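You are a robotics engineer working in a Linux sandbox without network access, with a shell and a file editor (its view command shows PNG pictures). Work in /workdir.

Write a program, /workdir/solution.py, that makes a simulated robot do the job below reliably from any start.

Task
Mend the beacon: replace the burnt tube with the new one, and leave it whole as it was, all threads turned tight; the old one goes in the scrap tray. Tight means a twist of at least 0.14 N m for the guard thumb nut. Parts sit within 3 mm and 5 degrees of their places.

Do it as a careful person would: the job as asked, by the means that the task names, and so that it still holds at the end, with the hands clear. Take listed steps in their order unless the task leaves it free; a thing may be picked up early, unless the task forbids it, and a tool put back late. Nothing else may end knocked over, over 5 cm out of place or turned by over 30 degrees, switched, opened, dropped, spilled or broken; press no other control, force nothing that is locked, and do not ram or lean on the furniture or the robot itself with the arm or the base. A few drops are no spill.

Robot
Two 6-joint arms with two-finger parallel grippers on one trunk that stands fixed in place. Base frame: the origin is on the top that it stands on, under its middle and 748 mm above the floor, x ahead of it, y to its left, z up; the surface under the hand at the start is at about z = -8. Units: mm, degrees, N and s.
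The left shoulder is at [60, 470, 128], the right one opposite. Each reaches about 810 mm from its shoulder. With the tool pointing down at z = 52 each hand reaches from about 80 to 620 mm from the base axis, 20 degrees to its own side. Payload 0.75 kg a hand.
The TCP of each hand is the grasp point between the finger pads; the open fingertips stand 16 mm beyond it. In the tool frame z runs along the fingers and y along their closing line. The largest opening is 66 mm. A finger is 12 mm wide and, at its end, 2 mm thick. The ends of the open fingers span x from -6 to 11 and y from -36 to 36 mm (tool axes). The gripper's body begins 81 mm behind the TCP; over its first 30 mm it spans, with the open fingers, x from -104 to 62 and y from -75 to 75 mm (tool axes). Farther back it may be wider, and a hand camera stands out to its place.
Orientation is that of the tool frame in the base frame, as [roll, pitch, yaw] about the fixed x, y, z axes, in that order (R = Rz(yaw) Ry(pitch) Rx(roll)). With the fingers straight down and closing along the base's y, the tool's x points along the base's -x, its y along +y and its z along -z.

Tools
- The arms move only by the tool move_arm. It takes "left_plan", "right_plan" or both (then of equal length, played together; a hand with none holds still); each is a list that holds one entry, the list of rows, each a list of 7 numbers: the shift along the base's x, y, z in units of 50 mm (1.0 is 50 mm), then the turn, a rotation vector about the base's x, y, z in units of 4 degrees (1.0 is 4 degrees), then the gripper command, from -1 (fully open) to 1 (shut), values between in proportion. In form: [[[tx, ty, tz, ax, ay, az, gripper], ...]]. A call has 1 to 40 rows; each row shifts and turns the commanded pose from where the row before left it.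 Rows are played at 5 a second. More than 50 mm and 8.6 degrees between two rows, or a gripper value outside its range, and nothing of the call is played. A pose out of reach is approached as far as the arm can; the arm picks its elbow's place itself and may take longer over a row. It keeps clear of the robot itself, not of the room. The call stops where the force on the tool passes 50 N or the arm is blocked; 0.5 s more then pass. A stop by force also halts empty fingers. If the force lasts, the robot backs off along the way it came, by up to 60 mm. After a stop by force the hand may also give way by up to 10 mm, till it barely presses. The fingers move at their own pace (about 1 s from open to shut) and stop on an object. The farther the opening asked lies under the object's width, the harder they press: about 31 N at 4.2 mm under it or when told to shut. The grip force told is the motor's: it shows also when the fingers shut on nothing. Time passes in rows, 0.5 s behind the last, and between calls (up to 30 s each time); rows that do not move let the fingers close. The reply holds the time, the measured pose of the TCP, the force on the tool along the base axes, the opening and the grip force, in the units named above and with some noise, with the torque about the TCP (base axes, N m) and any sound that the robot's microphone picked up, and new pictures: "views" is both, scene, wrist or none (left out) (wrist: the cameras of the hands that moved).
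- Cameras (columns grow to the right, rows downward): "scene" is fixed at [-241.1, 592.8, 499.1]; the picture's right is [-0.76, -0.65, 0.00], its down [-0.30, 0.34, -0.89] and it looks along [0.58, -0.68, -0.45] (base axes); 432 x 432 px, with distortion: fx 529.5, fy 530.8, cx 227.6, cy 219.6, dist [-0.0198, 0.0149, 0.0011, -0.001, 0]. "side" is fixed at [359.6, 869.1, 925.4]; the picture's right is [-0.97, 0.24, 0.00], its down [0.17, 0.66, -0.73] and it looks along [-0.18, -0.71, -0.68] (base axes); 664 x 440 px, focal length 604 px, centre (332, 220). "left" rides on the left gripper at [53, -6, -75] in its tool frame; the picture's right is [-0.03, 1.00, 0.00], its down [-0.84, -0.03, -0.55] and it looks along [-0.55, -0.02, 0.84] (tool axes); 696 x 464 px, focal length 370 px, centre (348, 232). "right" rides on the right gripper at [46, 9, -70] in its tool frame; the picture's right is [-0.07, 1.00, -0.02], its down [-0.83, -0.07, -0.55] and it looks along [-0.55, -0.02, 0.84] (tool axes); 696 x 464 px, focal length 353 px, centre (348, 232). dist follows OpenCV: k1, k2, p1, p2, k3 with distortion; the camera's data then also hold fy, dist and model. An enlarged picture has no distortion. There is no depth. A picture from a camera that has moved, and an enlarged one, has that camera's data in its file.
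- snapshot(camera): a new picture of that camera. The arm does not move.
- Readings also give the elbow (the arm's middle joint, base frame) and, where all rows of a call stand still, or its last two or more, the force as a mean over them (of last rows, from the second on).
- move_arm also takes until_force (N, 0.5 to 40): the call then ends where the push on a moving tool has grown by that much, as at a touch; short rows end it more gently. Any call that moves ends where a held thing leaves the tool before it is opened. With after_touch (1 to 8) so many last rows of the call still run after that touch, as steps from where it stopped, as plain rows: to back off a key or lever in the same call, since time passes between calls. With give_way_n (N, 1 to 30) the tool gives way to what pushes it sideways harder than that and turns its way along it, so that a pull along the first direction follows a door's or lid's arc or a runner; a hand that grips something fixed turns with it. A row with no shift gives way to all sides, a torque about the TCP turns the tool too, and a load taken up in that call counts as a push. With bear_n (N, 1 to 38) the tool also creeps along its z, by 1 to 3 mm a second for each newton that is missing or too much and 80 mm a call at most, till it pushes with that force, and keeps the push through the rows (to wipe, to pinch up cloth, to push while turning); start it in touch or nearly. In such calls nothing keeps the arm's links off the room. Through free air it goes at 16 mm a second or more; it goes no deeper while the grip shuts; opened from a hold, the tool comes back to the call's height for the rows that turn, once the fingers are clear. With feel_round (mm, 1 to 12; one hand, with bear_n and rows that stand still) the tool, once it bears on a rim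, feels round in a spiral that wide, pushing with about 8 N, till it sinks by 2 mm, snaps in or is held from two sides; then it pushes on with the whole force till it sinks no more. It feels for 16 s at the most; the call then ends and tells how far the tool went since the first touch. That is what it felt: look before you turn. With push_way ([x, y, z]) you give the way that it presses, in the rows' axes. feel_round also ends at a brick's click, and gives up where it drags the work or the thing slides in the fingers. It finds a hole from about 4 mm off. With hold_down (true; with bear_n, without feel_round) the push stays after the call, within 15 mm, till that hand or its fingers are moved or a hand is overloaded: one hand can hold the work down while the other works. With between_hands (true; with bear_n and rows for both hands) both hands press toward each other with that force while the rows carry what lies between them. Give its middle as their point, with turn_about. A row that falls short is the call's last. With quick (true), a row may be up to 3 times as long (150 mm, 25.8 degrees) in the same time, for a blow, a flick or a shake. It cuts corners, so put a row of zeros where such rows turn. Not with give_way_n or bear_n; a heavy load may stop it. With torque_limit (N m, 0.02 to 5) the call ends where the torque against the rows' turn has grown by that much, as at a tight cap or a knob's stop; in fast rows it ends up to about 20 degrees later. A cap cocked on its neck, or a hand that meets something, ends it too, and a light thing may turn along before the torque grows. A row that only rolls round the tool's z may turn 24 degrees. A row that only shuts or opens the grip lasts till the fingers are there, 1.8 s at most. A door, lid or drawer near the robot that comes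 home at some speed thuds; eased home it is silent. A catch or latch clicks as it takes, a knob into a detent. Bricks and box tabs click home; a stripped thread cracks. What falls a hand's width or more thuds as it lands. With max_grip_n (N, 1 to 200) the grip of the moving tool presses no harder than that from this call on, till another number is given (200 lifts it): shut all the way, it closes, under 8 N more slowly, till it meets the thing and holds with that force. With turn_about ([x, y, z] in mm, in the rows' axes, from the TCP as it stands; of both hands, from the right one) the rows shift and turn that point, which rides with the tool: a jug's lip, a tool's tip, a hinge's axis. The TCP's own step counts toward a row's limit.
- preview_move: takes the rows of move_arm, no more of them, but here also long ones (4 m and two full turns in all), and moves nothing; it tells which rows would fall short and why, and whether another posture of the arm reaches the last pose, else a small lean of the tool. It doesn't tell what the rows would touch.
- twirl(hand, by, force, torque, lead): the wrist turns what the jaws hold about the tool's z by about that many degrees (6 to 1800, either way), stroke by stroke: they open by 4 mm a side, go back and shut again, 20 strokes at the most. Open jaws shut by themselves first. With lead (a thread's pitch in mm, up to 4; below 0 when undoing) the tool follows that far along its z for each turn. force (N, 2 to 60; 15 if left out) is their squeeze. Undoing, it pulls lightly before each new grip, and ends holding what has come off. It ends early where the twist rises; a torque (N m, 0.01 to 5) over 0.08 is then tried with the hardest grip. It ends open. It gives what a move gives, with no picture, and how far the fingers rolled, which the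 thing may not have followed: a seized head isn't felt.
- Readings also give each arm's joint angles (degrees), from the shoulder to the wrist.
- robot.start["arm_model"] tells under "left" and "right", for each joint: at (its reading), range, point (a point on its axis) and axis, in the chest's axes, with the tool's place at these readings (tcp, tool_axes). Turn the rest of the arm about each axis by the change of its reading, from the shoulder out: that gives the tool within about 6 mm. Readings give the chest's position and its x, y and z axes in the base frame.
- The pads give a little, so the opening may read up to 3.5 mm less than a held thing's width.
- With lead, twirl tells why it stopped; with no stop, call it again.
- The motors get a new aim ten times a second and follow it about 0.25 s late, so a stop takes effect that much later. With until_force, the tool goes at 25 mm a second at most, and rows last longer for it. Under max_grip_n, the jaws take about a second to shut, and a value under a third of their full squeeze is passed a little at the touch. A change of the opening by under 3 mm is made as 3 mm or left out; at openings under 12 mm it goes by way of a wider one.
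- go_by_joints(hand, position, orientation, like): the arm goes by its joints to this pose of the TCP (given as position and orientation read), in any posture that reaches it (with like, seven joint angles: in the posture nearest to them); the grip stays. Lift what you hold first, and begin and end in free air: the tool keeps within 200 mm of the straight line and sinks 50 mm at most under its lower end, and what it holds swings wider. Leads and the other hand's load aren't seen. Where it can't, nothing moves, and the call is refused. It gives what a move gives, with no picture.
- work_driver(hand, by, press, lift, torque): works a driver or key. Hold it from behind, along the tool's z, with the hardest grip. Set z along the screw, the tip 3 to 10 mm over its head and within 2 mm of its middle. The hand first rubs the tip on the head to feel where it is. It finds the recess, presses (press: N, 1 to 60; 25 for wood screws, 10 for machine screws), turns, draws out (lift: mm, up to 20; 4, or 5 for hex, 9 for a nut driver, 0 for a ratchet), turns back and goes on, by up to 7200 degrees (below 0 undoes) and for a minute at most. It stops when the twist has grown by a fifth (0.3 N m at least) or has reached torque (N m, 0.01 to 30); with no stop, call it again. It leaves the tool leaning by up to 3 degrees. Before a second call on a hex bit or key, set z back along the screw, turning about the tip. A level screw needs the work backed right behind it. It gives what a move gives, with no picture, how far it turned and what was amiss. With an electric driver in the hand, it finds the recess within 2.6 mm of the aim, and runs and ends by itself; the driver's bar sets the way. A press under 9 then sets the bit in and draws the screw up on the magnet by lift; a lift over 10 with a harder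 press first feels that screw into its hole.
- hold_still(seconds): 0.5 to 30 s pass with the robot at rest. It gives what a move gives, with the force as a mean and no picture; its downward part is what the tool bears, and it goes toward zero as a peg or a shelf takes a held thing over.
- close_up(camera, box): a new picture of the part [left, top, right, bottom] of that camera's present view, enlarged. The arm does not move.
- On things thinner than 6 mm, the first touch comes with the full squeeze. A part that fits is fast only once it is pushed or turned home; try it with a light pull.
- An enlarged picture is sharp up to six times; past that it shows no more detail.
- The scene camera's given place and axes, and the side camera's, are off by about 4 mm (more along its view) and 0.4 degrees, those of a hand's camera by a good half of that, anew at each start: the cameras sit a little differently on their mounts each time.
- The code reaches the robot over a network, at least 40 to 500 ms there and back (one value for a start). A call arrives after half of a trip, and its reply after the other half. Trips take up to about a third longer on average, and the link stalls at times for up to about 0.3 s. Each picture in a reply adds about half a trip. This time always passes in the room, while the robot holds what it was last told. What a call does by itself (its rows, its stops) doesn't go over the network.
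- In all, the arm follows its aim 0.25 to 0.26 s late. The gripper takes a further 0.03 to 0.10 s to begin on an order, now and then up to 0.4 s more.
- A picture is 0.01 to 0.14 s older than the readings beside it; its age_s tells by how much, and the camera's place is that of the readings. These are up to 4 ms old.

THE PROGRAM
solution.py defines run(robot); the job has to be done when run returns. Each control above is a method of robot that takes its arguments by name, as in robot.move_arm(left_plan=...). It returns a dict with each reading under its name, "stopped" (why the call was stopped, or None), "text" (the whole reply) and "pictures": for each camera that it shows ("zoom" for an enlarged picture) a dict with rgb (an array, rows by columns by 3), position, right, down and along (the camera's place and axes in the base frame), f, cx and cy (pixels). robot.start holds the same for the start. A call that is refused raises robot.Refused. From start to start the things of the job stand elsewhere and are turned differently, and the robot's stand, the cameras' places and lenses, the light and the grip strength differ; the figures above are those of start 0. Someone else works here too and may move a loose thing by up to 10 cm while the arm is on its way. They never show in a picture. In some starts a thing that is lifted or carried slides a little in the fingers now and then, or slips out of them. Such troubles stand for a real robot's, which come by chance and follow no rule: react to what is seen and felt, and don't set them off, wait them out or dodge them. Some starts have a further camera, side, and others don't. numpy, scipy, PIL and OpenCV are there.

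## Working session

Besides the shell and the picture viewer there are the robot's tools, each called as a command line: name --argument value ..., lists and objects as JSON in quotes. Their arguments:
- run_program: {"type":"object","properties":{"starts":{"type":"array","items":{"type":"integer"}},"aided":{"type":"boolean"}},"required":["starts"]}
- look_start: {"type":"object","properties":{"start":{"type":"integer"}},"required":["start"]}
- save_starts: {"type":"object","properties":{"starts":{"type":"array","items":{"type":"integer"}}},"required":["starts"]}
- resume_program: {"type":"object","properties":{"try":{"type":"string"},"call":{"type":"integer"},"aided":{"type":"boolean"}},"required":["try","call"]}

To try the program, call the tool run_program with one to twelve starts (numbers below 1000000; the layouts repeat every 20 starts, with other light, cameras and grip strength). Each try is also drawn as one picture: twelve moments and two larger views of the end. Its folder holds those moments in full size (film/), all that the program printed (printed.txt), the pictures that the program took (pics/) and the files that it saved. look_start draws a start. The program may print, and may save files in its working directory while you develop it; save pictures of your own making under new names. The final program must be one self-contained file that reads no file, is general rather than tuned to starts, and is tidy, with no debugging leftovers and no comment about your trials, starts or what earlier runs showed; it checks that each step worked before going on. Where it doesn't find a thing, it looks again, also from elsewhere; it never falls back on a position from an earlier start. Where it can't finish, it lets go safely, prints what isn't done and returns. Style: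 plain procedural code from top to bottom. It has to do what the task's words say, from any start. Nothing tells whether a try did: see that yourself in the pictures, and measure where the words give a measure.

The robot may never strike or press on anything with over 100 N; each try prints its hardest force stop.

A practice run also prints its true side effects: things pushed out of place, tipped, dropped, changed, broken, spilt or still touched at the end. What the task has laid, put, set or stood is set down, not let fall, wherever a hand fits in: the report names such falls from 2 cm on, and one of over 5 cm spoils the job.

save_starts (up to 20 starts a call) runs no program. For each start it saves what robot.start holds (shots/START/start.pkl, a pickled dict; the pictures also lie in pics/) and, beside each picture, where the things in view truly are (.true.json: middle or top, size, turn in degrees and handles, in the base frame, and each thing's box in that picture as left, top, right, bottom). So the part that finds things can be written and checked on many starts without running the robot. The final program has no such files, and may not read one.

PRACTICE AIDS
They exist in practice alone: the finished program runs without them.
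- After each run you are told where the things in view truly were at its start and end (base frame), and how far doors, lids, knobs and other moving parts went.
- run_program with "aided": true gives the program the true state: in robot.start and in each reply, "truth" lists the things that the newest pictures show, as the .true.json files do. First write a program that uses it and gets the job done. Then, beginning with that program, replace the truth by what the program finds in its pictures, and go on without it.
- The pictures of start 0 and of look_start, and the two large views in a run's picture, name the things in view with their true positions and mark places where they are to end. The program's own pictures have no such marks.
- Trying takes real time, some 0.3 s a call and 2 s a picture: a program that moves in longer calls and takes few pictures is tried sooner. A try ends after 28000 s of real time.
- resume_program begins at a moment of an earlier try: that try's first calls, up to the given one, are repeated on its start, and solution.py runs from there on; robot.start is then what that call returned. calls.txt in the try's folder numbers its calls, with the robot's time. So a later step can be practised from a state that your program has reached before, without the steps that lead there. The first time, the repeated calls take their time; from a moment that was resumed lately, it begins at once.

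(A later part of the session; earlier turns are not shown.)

View /workdir/dev/t.png

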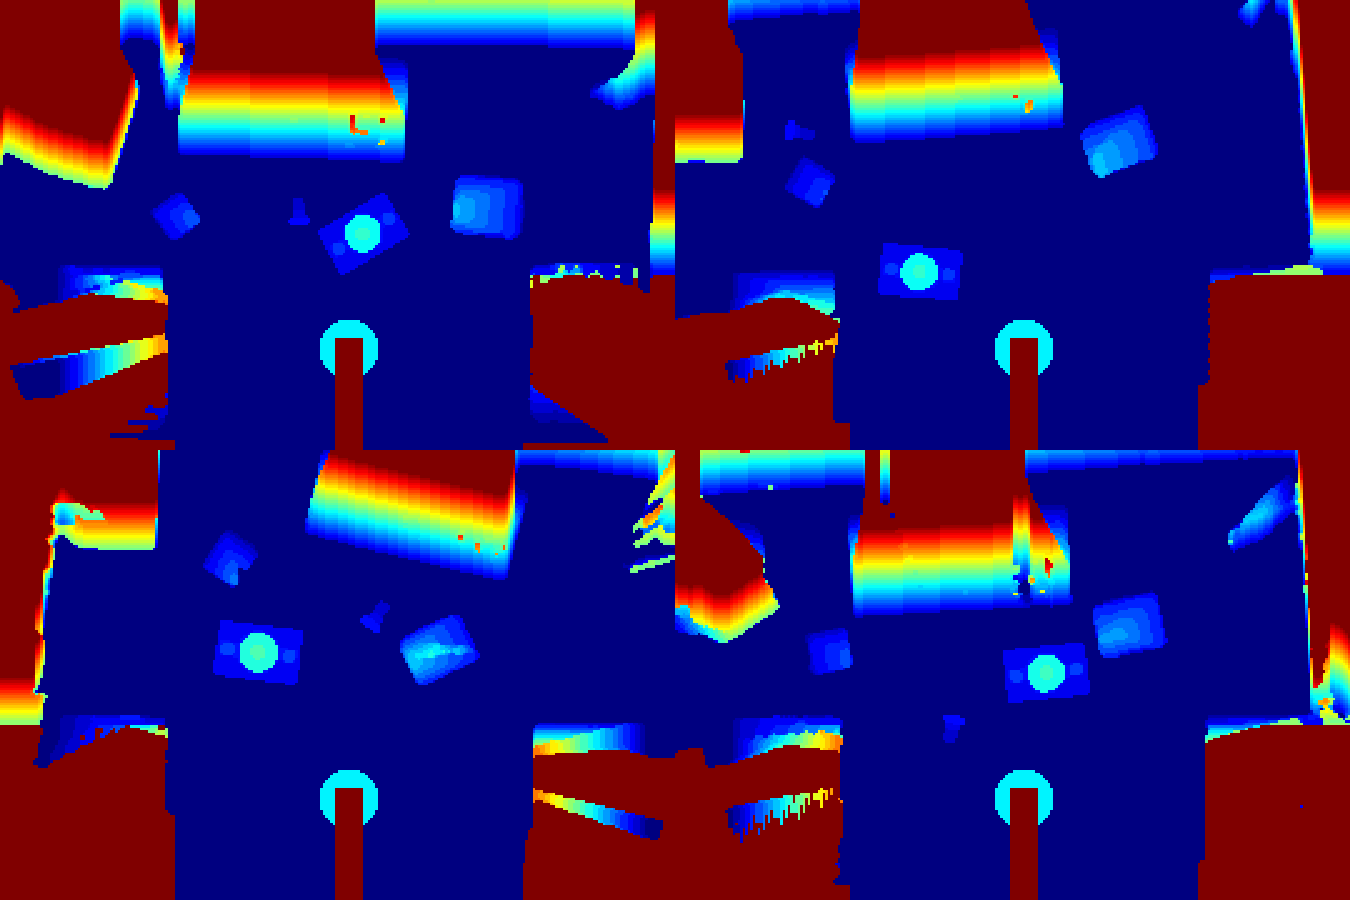

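```bash
cd /workdir && wc -l src/* dev/* && cat src/p1_arm.py
```

```text
      242 src/p1_arm.py
      120 src/p2_shapes.py
      209 src/p3_vision.py
      230 src/p4_table.py
      266 src/p5_parts.py
       78 src/p6_nuts.py
       96 src/p7_tube.py
       28 src/p8_run.py
        9 dev/a.py
       11 dev/build.py
        5 dev/e_survey.py
       31 dev/ex16.py
       35 dev/fing.py
       58 dev/geo.py
       22 dev/kin.py
       43 dev/kin2.py
       26 dev/lay.py
       19 dev/lib.py
       60 dev/lib0.py
    12419 dev/m0.png
     9090 dev/m1.png
       20 dev/mont.py
       77 dev/motion.py
       10 dev/rect.py
       69 dev/sfm.py
   512635 dev/sfm16.pkl
   567520 dev/sfm2.pkl
       24 dev/stiff.py
      411 dev/t.png
       21 dev/t1.py
     5481 dev/t2.png
        9 dev/t2.py
       14 dev/t3.py
       10 dev/t4.py
       10 dev/t5.py
       13 dev/tile.py
        1 dev/trace.txt
      152 dev/vision.py
       67 dev/wrap.py
  1109641 total
"""Mend the beacon: take it apart, change the tube and put it together again.

Lengths are in mm, angles in degrees. A pose is a point p and a rotation R.
Things are measured by fitting their outlines to the hand cameras' pictures.
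"""
import cv2
import numpy as np
from scipy import ndimage
from scipy.spatial import ConvexHull
from scipy.spatial.transform import Rotation

S = {}  # what is known: readings, calibration, where the things are
HANDS = ("left", "right")
UP = np.array([0.0, 0.0, 1.0])


# ---------------------------------------------------------------- geometry

def norm(v):
    return np.linalg.norm(v, axis=-1)


def unit(v):
    return v / np.maximum(1e-9, norm(v))[..., None]


def turn(vector):
    return cv2.Rodrigues(np.radians(np.array(vector, float)))[0]


def turn_vector(R):
    return Rotation.from_matrix(R).as_rotvec(degrees=True)


def yawed(angle):
    return turn(UP * angle)


def heading(v):
    return np.degrees(np.arctan2(v[1], v[0]))


def tilt(R):
    return np.degrees(np.arccos(np.clip(R[2, 2], -1, 1)))


def wrap(angle):
    return (angle + 180) % 360 - 180


def leaning(angle, towards):
    """The turn that tips an upright thing's top towards a heading."""
    return turn(yawed(towards)[:, 1] * angle)


def down(yaw, lean=0):
    """Fingers down, the camera towards yaw, the hand leaning to the camera's side."""
    return yawed(yaw) @ turn([0, lean, 0]) @ np.diag([1.0, -1.0, -1.0])


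# -------------------------------------------------------------------- arms

SHOULDER = {"left": np.array([60.0, 470, 128]), "right": np.array([60.0, -470, 128])}
UPPER_ARM, FOREARM, WRIST_TO_TCP = 305.9, 300.0, 199.75
JOINT_LOW = {"left": [-150, -20, 26, -130, 20, -167],
             "right": [-150, -3, 26, -130, 20, -167]}  # a wall stands behind the right arm
JOINT_HIGH = [150, 77, 158, 130, 120, 167]
PLAY = np.array([0.25, 0.45, 0.35, 0.1, 0.1, 0.2])  # lead that overcomes friction
STIFFNESS = np.array([0.75, 4.2, 2.6, 0.2, 0.65, 0.2])  # N m per degree
DROOP = np.array([0, 0, 0, 0.55, 0.2, 0])
TIP = np.array([3.3, 0, 16])  # midway between the fingertips, tool frame


def chain(hand, q):
    """The tool's pose at the joint angles q, with each joint's axis and pivot."""
    waist = yawed(q[0])
    upper = waist @ turn([0, q[1], 0])
    fore = upper @ turn([0, q[2], 0])
    rolled = fore @ yawed(q[3])
    R = rolled @ turn([0, q[4], 0]) @ yawed(q[5])
    elbow = SHOULDER[hand] + upper[:, 2] * UPPER_ARM
    wrist = elbow + fore[:, 2] * FOREARM
    axes = np.array([UP, waist[:, 1], waist[:, 1], fore[:, 2], rolled[:, 1], R[:, 2]])
    pivots = np.array([SHOULDER[hand], SHOULDER[hand], elbow, wrist, wrist, wrist])
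    return wrist + R[:, 2] * WRIST_TO_TCP, R, axes, pivots


def solve(hand, p, R):
    """The joint angles that give a pose."""
    w = p - R[:, 2] * WRIST_TO_TCP - SHOULDER[hand]
    cosine = (w @ w - UPPER_ARM ** 2 - FOREARM ** 2) / (2 * UPPER_ARM * FOREARM)
    bend = np.arccos(np.clip(cosine, -1, 1))
    lift = heading([w[2], norm(w[:2])]) - heading(
        [UPPER_ARM + FOREARM * np.cos(bend), FOREARM * np.sin(bend)])
    M = (yawed(heading(w)) @ turn([0, lift + np.degrees(bend), 0])).T @ R
    return np.array([heading(w), lift, np.degrees(bend), heading(M[:, 2]), tilt(M),
                     heading([-M[2, 0], M[2, 1]])])


def read_pose(hand):
    R = Rotation.from_euler("xyz", S["now"][hand + "_orientation"], degrees=True)
    return np.array(S["now"][hand + "_position"], float), R.as_matrix()


def droop(hand, q):
    """How far the hand's weight bends the wrist beyond what its motors read."""
    _, R, axes, _ = chain(hand, q)
    return DROOP * (axes[:, 1] * R[0, 2] - axes[:, 0] * R[1, 2])


def corrected(hand, read, errors):
    """The true pose for a read one.

    errors: six joint offsets, the arm's shift, the camera's shift and its turn.
    """
    q = solve(hand, *read)
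    p, R = chain(hand, q + errors[:6] + droop(hand, q))[:2]
    return p + errors[6:9], R


def pose(hand):
    return corrected(hand, read_pose(hand), S["errors"][hand])


def joints(hand):
    return solve(hand, *read_pose(hand))


def joints_for(hand, p, R):
    errors = S["errors"][hand]
    q = solve(hand, p - errors[6:9], R) - errors[:6]
    return q - droop(hand, q)


def overreach(hand, p, R):
    """The vector by which a pose is too far from the shoulder."""
    wrist = p - R[:, 2] * WRIST_TO_TCP - SHOULDER[hand]
    return unit(wrist) * max(0, norm(wrist) - 597)


def strain(hand, p, R):
    """How far a pose lies outside the arm's easy reach; 0 inside it."""
    q = joints_for(hand, p, R)
    return abs(q - np.clip(q, JOINT_LOW[hand], JOINT_HIGH)).sum() + norm(overreach(hand, p, R))


def opening(hand):
    return S["now"][hand + "_width"]


def call(control, **arguments):
    reply = getattr(S["robot"], control)(**arguments)
    S["now"] = {**S["now"], **reply}
    return reply


def row(hand, shift=(0, 0, 0), rotation=(0, 0, 0), width=None):
    width = S["width"][hand] if width is None else width
    return np.r_[np.divide(shift, 50), np.divide(rotation, 4), 1 - width / 33].tolist()


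def play(hand, rows, **options):
    """Play rows; tell why they were stopped, or None."""
    for i in range(0, len(rows), 40):
        stopped = call("move_arm", **{hand + "_plan": [rows[i:i + 40]]}, **options)["stopped"]
        if stopped:
            return stopped
    return None


def grip(hand, width, force=200):
    S["width"][hand] = min(width, 66)
    play(hand, [row(hand)] * 2, max_grip_n=force)


def steer(hand, goal, lead, step=30):
    """Go straight to the joint angles goal, with the motors aiming beyond by lead more."""
    start = joints(hand)
    first, last = chain(hand, start), chain(hand, goal)
    span = max(norm(last[0] - first[0]), norm(chain(hand, goal + lead)[0] - first[0]))
    for count in range(int(span / step) + 1, 400):
        rows, (p, R) = [], first[:2]
        for i in range(1, count + 1):
            q = start + (goal - start) * i / count
            led, next_R = chain(hand, q + lead * min(1, 2 * i / count))[:2]
            next_p = first[0] + (last[0] - first[0]) * i / count + led - chain(hand, q)[0]
            rows.append(row(hand, next_p - p, turn_vector(next_R @ R.T)))
            p, R = next_p, next_R
        if norm(np.array(rows)[:, :3]).max() < 0.98 and norm(np.array(rows)[:, 3:6]).max() < 2.1:
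            break
    stopped = play(hand, rows)
    S["lead"][hand] = np.zeros(6) if stopped else S["lead"][hand] + lead + goal - joints(hand)
    return stopped


def move(hand, p, R, step=30):
    """One straight move that allows for the friction in each joint."""
    goal = joints_for(hand, p - overreach(hand, p, R), R)
    way = goal - joints(hand)
    sign = np.sign(way) * (abs(way) > [0.03, 0.05, 0.05, 0.06, 0.06, 0.2])
    stopped = steer(hand, goal, sign * np.maximum(0, PLAY - S["lead"][hand] * sign), step)
    ran_free = (abs(way) > 2) & (abs(goal - joints(hand)) < 1)
    S["lead"][hand] = np.where(ran_free, sign * PLAY, S["lead"][hand])
    return stopped


def settle(hand, p, R, within=0.6, tries=6, point=TIP):
    """Move until a point of the tool rests sideways within a tolerance of its aim."""
    for _ in range(tries):
        at, now_R = pose(hand)
        miss = at + now_R @ point - p - R @ point
        if norm(miss[:2]) < within and abs(miss[2]) < 2.5 * within \
                and norm(turn_vector(R @ now_R.T)) < 1:
            return
        move(hand, p, R)


def lower(hand, p, R, step=5, way=-UP):
    """Creep along a line to p. Tell how far short the hand stayed on meeting something."""
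    short, stalls = (p - pose(hand)[0]) @ way, 0
    while short > 0.6 and stalls < 2:
        stride = min(step, short)
        move(hand, p - way * (short - stride), R)
        left = (p - pose(hand)[0]) @ way
        stalls = stalls + 1 if short - left < 0.25 * stride else 0
        short = left
    return short


def press(hand, p, R, force, point=TIP):
    """Keep a pose against something while a point of the tool bears on it with a force."""
    at, now_R, axes, pivots = chain(hand, joints(hand))
    felt = S["now"][hand + "_ft_force"]
    twist = np.cross(now_R @ point, force) + S["now"][hand + "_ft_torque"] * np.array(1000.0)
    missing = np.cross(axes, at - pivots) @ np.add(force, felt) + axes @ twist
    steer(hand, joints_for(hand, p, R), missing / 1000 / STIFFNESS, 4)


def rise(hand, by, step=30):
    p, R = pose(hand)
    move(hand, p + UP * by, R, step)
```

```bash
cd /workdir && cat src/p2*.py src/p3*.py
```

```text
# ------------------------------------------------------------------ shapes
# A shape is a list of convex solids and a list of creases. An edge is a row:
# point, direction, shade (1: lighter inside, -1: darker inside, 0: either).

def outline(corners, step=1.5, shade=0):
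    corners = np.array(corners, float)
    sides = np.roll(corners, -1, axis=0) - corners
    run = np.r_[0, np.cumsum(norm(sides))]
    at = np.arange(step / 2, run[-1], step)
    i = np.searchsorted(run, at) - 1
    along = unit(sides[i])
    return np.c_[corners[i] + along * (at - run[i])[:, None], along, np.full(len(at), shade)]


def hoop(r, z, x=0, count=36):
    a = np.linspace(0, 2 * np.pi, count, endpoint=False)
    return np.c_[x + r * np.cos(a), r * np.sin(a), np.full(count, z)]


def circle(r, z, x=0, shade=0):
    return outline(hoop(r, z, x, 90), np.clip(r / 10, 1.2, 3), shade)


def solid(points, shade=0, step=1.5, seen=True, opaque=True):
    points = np.array(points, float)
    planes = np.unique(ConvexHull(points).equations.round(3), axis=0)
    return dict(points=points, planes=planes, shade=shade, step=step, seen=seen, opaque=opaque)


def lathe(profile, x=0, **looks):
    return solid(np.vstack([hoop(r, z, x) for r, z in profile]), **looks)


def box(xs, ys, zs):
    return np.array([[x, y, z] for x in xs for y in ys for z in zs], float)


def slab(x, y, r, profile):
    """A block with round corners, given by how far its side steps in at each height."""
    corners = box((r - x, x - r), (r - y, y - r), (0,))
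    return solid([c + point for c in corners for inset, z in profile
                  for point in hoop(r - inset, z, count=16) if (point * c > -1).all()], step=2.5)


STUDS = (60, -60)
#GEO
GEO=dict(L=79.68,W=50.58,H=29.16,r=5.82,rt=4.75,ib=0.07,sr=2.88,st=1.89,sz=21.7,br=7.69,bz=4.92,ri=34.41,rz=3.84,ay0=39.57,ay1=45.93,ax=4.62,fr=19.84,fz=3.1,tr=11.84,tz=19.01,gb=19.6,gr=20.13,gz=11.35,gi=12.26,gt=15.0,lb=22.7,lr=23.15,lz=56.5,lt=20.57,lh=60.15,df=32.89,dz=4.73,dr=27.14,d1=62.56,d2r=23.19,d2=70,d3r=8,d3=74.5,nr=10.36,nz=2.48,nh=13.3,ni=3.22,go=38.95,gn=28.32,gh=2.39,tw=10.72,tl=71.66,hr=3.4,kr=11.35,k0=76.43,k1=92.41)
def make_shapes(g):
    g=type('g',(),g)
    rim, tabs = circle(g.go, g.gh), outline([[g.tl,g.tw,g.gh],[-g.tl,g.tw,g.gh],[-g.tl,-g.tw,g.gh],[g.tl,-g.tw,g.gh]],2)
    return {
    "base": ([slab(g.L, g.W, g.r, [(g.rt, 0), (.3*g.rt, -.3*g.rt), (0, -g.rt), (g.ib, 3-g.H), (g.ib+.9, .9-g.H)])]
             + [lathe([(g.sr, g.bz), (g.sr, g.sz - 1.3), (g.st, g.sz)], x, shade=1) for x in STUDS]
             + [lathe([(g.br, 0), (g.br, g.bz)], x, shade=-1) for x in STUDS],
             [circle(g.ri, g.rz, shade=-1), outline([[0, -g.ay0, 0], [-g.ax, -g.ay1, 0], [g.ax, -g.ay1, 0]], 1, 1)]),
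    "tube": ([lathe([(g.fr, 0), (g.fr, g.fz)]), lathe([(g.tr, g.fz), (g.tr, g.tz - .8), (g.tr - .8, g.tz)]),
              lathe([(5, 19), (9.5, 26), (9.5, 47), (3, 50)], seen=False)], [circle(g.tr - .4, g.tz - .4)]),
    "ring": ([lathe([(g.gb, 0), (g.gr, g.gz), (g.gi, g.gt)])], [circle(g.gr, g.gz), circle(g.gi, g.gt)]),
    "lens": ([lathe([(g.lb, 0), (g.lr, 5), (g.lr, g.lz), (g.lt, g.lh)])], []),
    "dome": ([lathe([(g.df, g.dz - .1), (g.df, g.dz)]), lathe([(g.dr, g.dz), (g.dr, g.d1), (g.d2r, g.d2), (g.d3r, g.d3)])], []),
    "guard": ([lathe([(g.kr, g.k0), (g.kr, g.k1 - 1), (g.kr - 1, g.k1)]),
               lathe([(35, 3), (35, 70), (20, 80)], seen=False, opaque=False), lathe([(g.go, 0), (g.go, g.gh)], seen=False),
               solid(box((-g.tl, g.tl), (-g.tw, g.tw), (0, g.gh)), seen=False)],
              [rim[abs(rim[:, 1]) > 9.3], tabs[abs(tabs[:, 0]) > 38], circle(g.gn, g.gh), circle(g.hr, g.gh, 60), circle(g.hr, g.gh, -60), circle(g.kr-.4, g.k1-.4)]),
    "nut": ([lathe([(g.nr, g.nz), (g.nr, g.nh)], step=1)], [circle(g.nr, g.nh), circle(g.ni, g.nh)]),
    }
SHAPES = make_shapes(GEO)
#END
BASE_HEIGHT = 34
SEAT = {"tube": 0, "ring": 3.1, "lens": 0, "dome": 0, "guard": 5, "nut": 8.4}  # over the base's top
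NOTHING = dict(p=np.zeros(3), R=np.eye(3), size=1, shape=([], []))
HAND_POINTS = np.vstack([  # the rail and the two camera brackets
    box((-19, 0, 19), np.linspace(-76, 76, 11), (-75,)),
    box((42, 62), (-15, 0, 15), (-72, -95)),
    box((-104, -80, -55), (-25, 0, 25), (-100, -125, -150))])


def finger_sections(width):
    """The corners of one finger at its tip, its middle and its root."""
    sections = (box((-1.7, 8.35), (0, 1.66), (16,)), box((-17.5, 17.7), (4.2, 21.3), (-30,)),
                box((-29, 29), (5, 28), (-40, -60)))
    return [corners + [0, width / 2 + 0.25, 0] for corners in sections]


def fingers(p, R, width):
    tip, middle, root = finger_sections(width)
    solids = [solid(np.vstack([middle, end]) * [1, side, 1], shade=-1, seen=end is tip)
              for side in (1, -1) for end in (tip, root)]
    return dict(p=p, R=R, size=1, shape=(solids, []))


def thing(kind, p, R):
    return dict(kind=kind, p=np.array(p, float), R=R, size=S["size"], shape=SHAPES[kind])


def to_world(t, points):
    return t["p"] + np.asarray(points) @ t["R"].T * t["size"]


def to_local(t, points):
    return (points - t["p"]) @ t["R"] / t["size"]


def seated(kind, x=0):
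    """A part in its place on the base."""
    return thing(kind, to_world(S["base"], [x, 0, SEAT[kind]]), S["base"]["R"])


def assembly(parts):
    """The shape of the base with parts, given as (kind, x), in their places."""
    solids, creases = map(list, SHAPES["base"])
    for kind, x in parts:
        at = np.array([x, 0, SEAT[kind]])
        for s in SHAPES[kind][0]:
            planes = np.c_[s["planes"][:, :3], s["planes"] @ np.r_[-at, 1]]
            solids.append(dict(s, points=s["points"] + at, planes=planes))
        creases += [crease + np.r_[at, 0, 0, 0, 0] for crease in SHAPES[kind][1]]
    return solids, creases


# ---------------------------------------------------------------- pictures

def aim_camera(view, errors):
    """Give a view the camera's true pose."""
    p, R = corrected(view["hand"], view["read"], errors)
    view["C"] = p + R @ (view["mount"][0] + errors[9:12])
    view["R"] = R @ turn(errors[12:15]) @ view["mount"][1]
    view["fingers"] = dict(view["fingers"], p=p, R=R)
    return view


def look(hand):
    picture = call("snapshot", camera=hand)["pictures"][hand]
    p, R = read_pose(hand)
    axes = np.array([picture["right"], picture["down"], picture["along"]]).T
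    view = dict(hand=hand, read=(p, R), fingers=fingers(p, R, opening(hand)),
                mount=(R.T @ (picture["position"] - p), R.T @ Rotation.from_matrix(axes).as_matrix()),
                image=cv2.GaussianBlur(picture["rgb"].astype(np.float32), (0, 0), 0.8),
                f=picture["f"], centre=np.array([picture["cx"], picture["cy"]]) - 0.5)
    return aim_camera(view, S["errors"][hand])


def project(view, points):
    seen = (points - view["C"]) @ view["R"]
    return seen[..., :2] / np.maximum(seen[..., 2:], 1e-3) * view["f"] + view["centre"]


def at_height(view, pixel, z):
    ray = view["R"] @ np.r_[(pixel - view["centre"]) / view["f"], 1]
    return view["C"] + ray * (z - view["C"][2]) / ray[2]


def in_view(view, pixels):
    return ((pixels > 2) & (pixels < np.array(view["image"].shape[1::-1]) - 3)).all(-1)


def sample(image, pixels):
    """The image's values at any array of pixels."""
    flat = np.zeros((pixels.size // 2048 + 1, 1024, 2), np.float32)
    flat.flat[:pixels.size] = pixels.clip(-9, 9999).ravel()
    values = cv2.remap(image, flat, None, cv2.INTER_LINEAR, borderMode=cv2.BORDER_REPLICATE)
    values = values.reshape((-1,) + image.shape[2:])[:pixels.size // 2]
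    return values.reshape(pixels.shape[:-1] + image.shape[2:])


def hues(view):
    """Red over green and green over blue, as logarithms."""
    return -np.diff(np.log(cv2.GaussianBlur(view["image"], (0, 0), 1) + 8))


def bare_table(view):
    """1 where the picture has the table's colour."""
    if "table" not in view:
        alike = norm(hues(view) - S["table hue"][view["hand"]]) < 0.085
        light = view["image"].mean(-1)
        alike &= light > 45
        alike &= light > 0.5 * np.median(light[alike] if alike.any() else 0)
        view["table"] = cv2.medianBlur(alike.astype(np.uint8), 5).astype(np.float32)
    return view["table"]


def plain(view):
    """Where the picture is white or grey."""
    return norm(hues(view) - S["table hue"][view["hand"]] - [0.16, 0.14]) < 0.13


def blobs(mask, least):
    """The pixels of each patch in a mask, the largest first."""
    count, labels, stats, _ = cv2.connectedComponentsWithStats(mask.astype(np.uint8))
    order = sorted(range(1, count), key=lambda i: -stats[i, cv2.CC_STAT_AREA])
    return [np.argwhere(labels == i)[:, ::-1] for i in order if stats[i, cv2.CC_STAT_AREA] > least]


# ---------------------------------------------------------- fitting shapes

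def hidden(t, points, camera, margin):
    """Which points a thing hides from a camera."""
    points, camera = to_local(t, points), to_local(t, camera)
    result = np.zeros(len(points), bool)
    for s in t["shape"][0]:
        if s["opaque"]:
            a = points @ s["planes"][:, :3].T + s["planes"][:, 3] - margin
            b = s["planes"] @ np.r_[camera, 1] - margin
            crossing = a / np.where(abs(a - b) < 1e-9, 1e-9, a - b)
            enters = np.where(a > b, crossing, 0).max(1, initial=0)
            result |= enters < np.where(a <= b, crossing, 1).min(1, initial=1)
    return result


def edges(view, t, others=()):
    """The edges of a thing that a view should show."""
    solids, creases = t["shape"]
    camera, found = to_local(t, view["C"]), list(creases)
    for s in solids:
        if s["seen"]:
            ahead = unit(s["points"].mean(0) - camera)
            across = unit(np.cross(ahead, [0.6, 0.1, 0.2]))
            seen = (s["points"] - camera) @ np.array([across, np.cross(ahead, across), ahead]).T
            flat = (1000 * seen[:, :2] / np.maximum(seen[:, 2:], 1)).astype(np.float32)
            rim = cv2.convexHull(flat, clockwise=True, returnPoints=False)[:, 0]
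            found.append(outline(s["points"][rim], s["step"], s["shade"]))
    E = np.vstack(found)
    E = np.c_[to_world(t, E[:, :3]), E[:, 3:6] @ t["R"].T, E[:, 6]]
    E = E[~hidden(t, E[:, :3], view["C"], -0.3)]
    for other in others:
        E = E[~hidden(other, E[:, :3], view["C"], 0.7)]
    return E


def shown(view, t):
    """The share of a thing's edges that is in the picture and clear of the fingers."""
    pixels = project(view, edges(view, t, [view["fingers"]])[:, :3])
    return in_view(view, pixels).sum() / max(len(edges(view, t)), 1)


def edge_pixels(view, E):
    pixels = project(view, E[:, :3])
    along = unit(project(view, E[:, :3] + 0.2 * E[:, 3:6]) - pixels)
    return pixels, along[:, ::-1] * [-1, 1]


def match_edges(view, E, reach):
    """For each edge point: itself, its pixel and normal, the way to the picture's edge, a weight."""
    E = E[in_view(view, project(view, E[:, :3]))]
    pixels, normals = edge_pixels(view, E)
    steps = np.arange(-reach - 1.5, reach + 1.6, 0.5)
    across = pixels[:, None] + steps[:, None] * normals[:, None]
    along = (normals[:, ::-1] * [1.5, -1.5])[:, None]
    profile = sum(sample(view["image"], across + k * along) for k in (-1, 0, 1)) / 3
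    change = profile[:, 2:] - profile[:, :-2]
    slope, steps = norm(change), steps[2:-2]
    before, here, after = slope[:, :-2], slope[:, 1:-1], slope[:, 2:]
    peak = (here >= before) & (here > after) & (change[:, 1:-1].sum(-1) * E[:, 6:] <= 0)
    merit = peak * np.sqrt(np.clip(here - 3, 0, 40)) * np.exp(-(steps / reach) ** 2)
    best = np.arange(len(E)), merit.argmax(1)
    found = merit[best] > 0
    finer = 0.25 * (before - after)[best] / np.minimum((before - 2 * here + after)[best], -1e-6)
    weights = np.clip((here[best] - 3) / 6, 0, 1) * found
    return E[:, :3], pixels, normals, steps[best[1]] + finer * found, weights


def robust_step(J, misses, weights, spread, x, sigma):
    """A least-squares step that discounts stray edges and keeps x within about sigma."""
    step = np.zeros(len(x))
    for _ in range(4):
        w = 0.3 * weights / (spread + (misses - J @ step) ** 2 / spread) ** 2
        step = np.linalg.solve(J.T @ (J * w[:, None]) + np.diag(1 / sigma ** 2),
                               J.T @ (w * misses) - x / sigma ** 2)
    return step


def moved(t, x):
    return dict(t, p=t["p"] + x[:3], R=turn(x[3:6]) @ t["R"])


def fit(views, t, sigma, others=(), reaches=(6, 4, 3, 2, 2)):
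    """Shift and turn a thing, by about sigma, onto its edges. "match" is the share found."""
    sigma, x = np.maximum(sigma, 1e-3), np.zeros(6)
    for reach in reaches:
        now, rows = moved(t, x), []
        for view in views:
            E = edges(view, now, [*others, view["fingers"]])
            points, _, normals, misses, weights = match_edges(view, E, reach)
            seen = (points - view["C"]) @ view["R"]
            slope = np.c_[normals, -(normals * seen[:, :2]).sum(1) / seen[:, 2]]
            slope = slope * view["f"] / seen[:, 2:] @ view["R"].T
            rows.append(np.c_[slope, np.radians(np.cross(points - now["p"], slope)), misses, weights])
        rows = np.vstack(rows)
        J, misses, weights = rows[:, :6], rows[:, 6], rows[:, 7]
        step = robust_step(J, misses, weights, reach / 2, x, sigma)
        x += step
    return dict(moved(t, x), match=weights @ (abs(misses - J @ step) < 1) / max(len(rows), 40))


def edge_field(view):
    """The direction of the edges round each pixel, as a doubled angle."""
    if "field" not in view:
        gx, gy = cv2.Sobel(view["image"], -1, 1, 0) / 8, cv2.Sobel(view["image"], -1, 0, 1) / 8
        xx, xy, yy = (gx * gx).sum(2), (gx * gy).sum(2), (gy * gy).sum(2)
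        field = np.dstack([xx - yy, 2 * xy]) / (xx + yy + 30)[..., None]
        view["field"] = cv2.GaussianBlur(field, (0, 0), 1.5)
    return view["field"]


def search(view, guesses, span, sigma, others=(), tries=4):
    """Slide each guess over a span in x, y and z, and fit the likeliest places."""
    step = 3 * norm(guesses[0]["p"] - view["C"]) / view["f"]
    ticks = [np.arange(-int(s / step), int(s / step) + 1) * step for s in span]
    shifts = np.stack(np.meshgrid(*ticks), -1).reshape(-1, 3)
    likely = []
    for t in guesses:
        E = edges(view, t, others)
        E = E[::max(1, len(E) // 90)]
        nx, ny = edge_pixels(view, E)[1].T
        pixels = project(view, E[:, :3] + shifts[:, None])
        agreement = (sample(edge_field(view), pixels) * np.c_[nx * nx - ny * ny, 2 * nx * ny]).sum(-1)
        score = (agreement * in_view(view, pixels)).sum(1) / max(len(E), 1)
        for _ in range(tries):
            best = shifts[score.argmax()]
            likely.append((score.max(), dict(t, p=t["p"] + best)))
            score[norm(shifts - best) < 2.5 * step] = -1
    likely.sort(key=lambda pair: -pair[0])
    return max((fit([view], t, sigma, others) for _, t in likely[:tries]), key=lambda t: t["match"])


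def spun(t, angles):
    return [dict(t, R=yawed(angle) @ t["R"]) for angle in angles]
```

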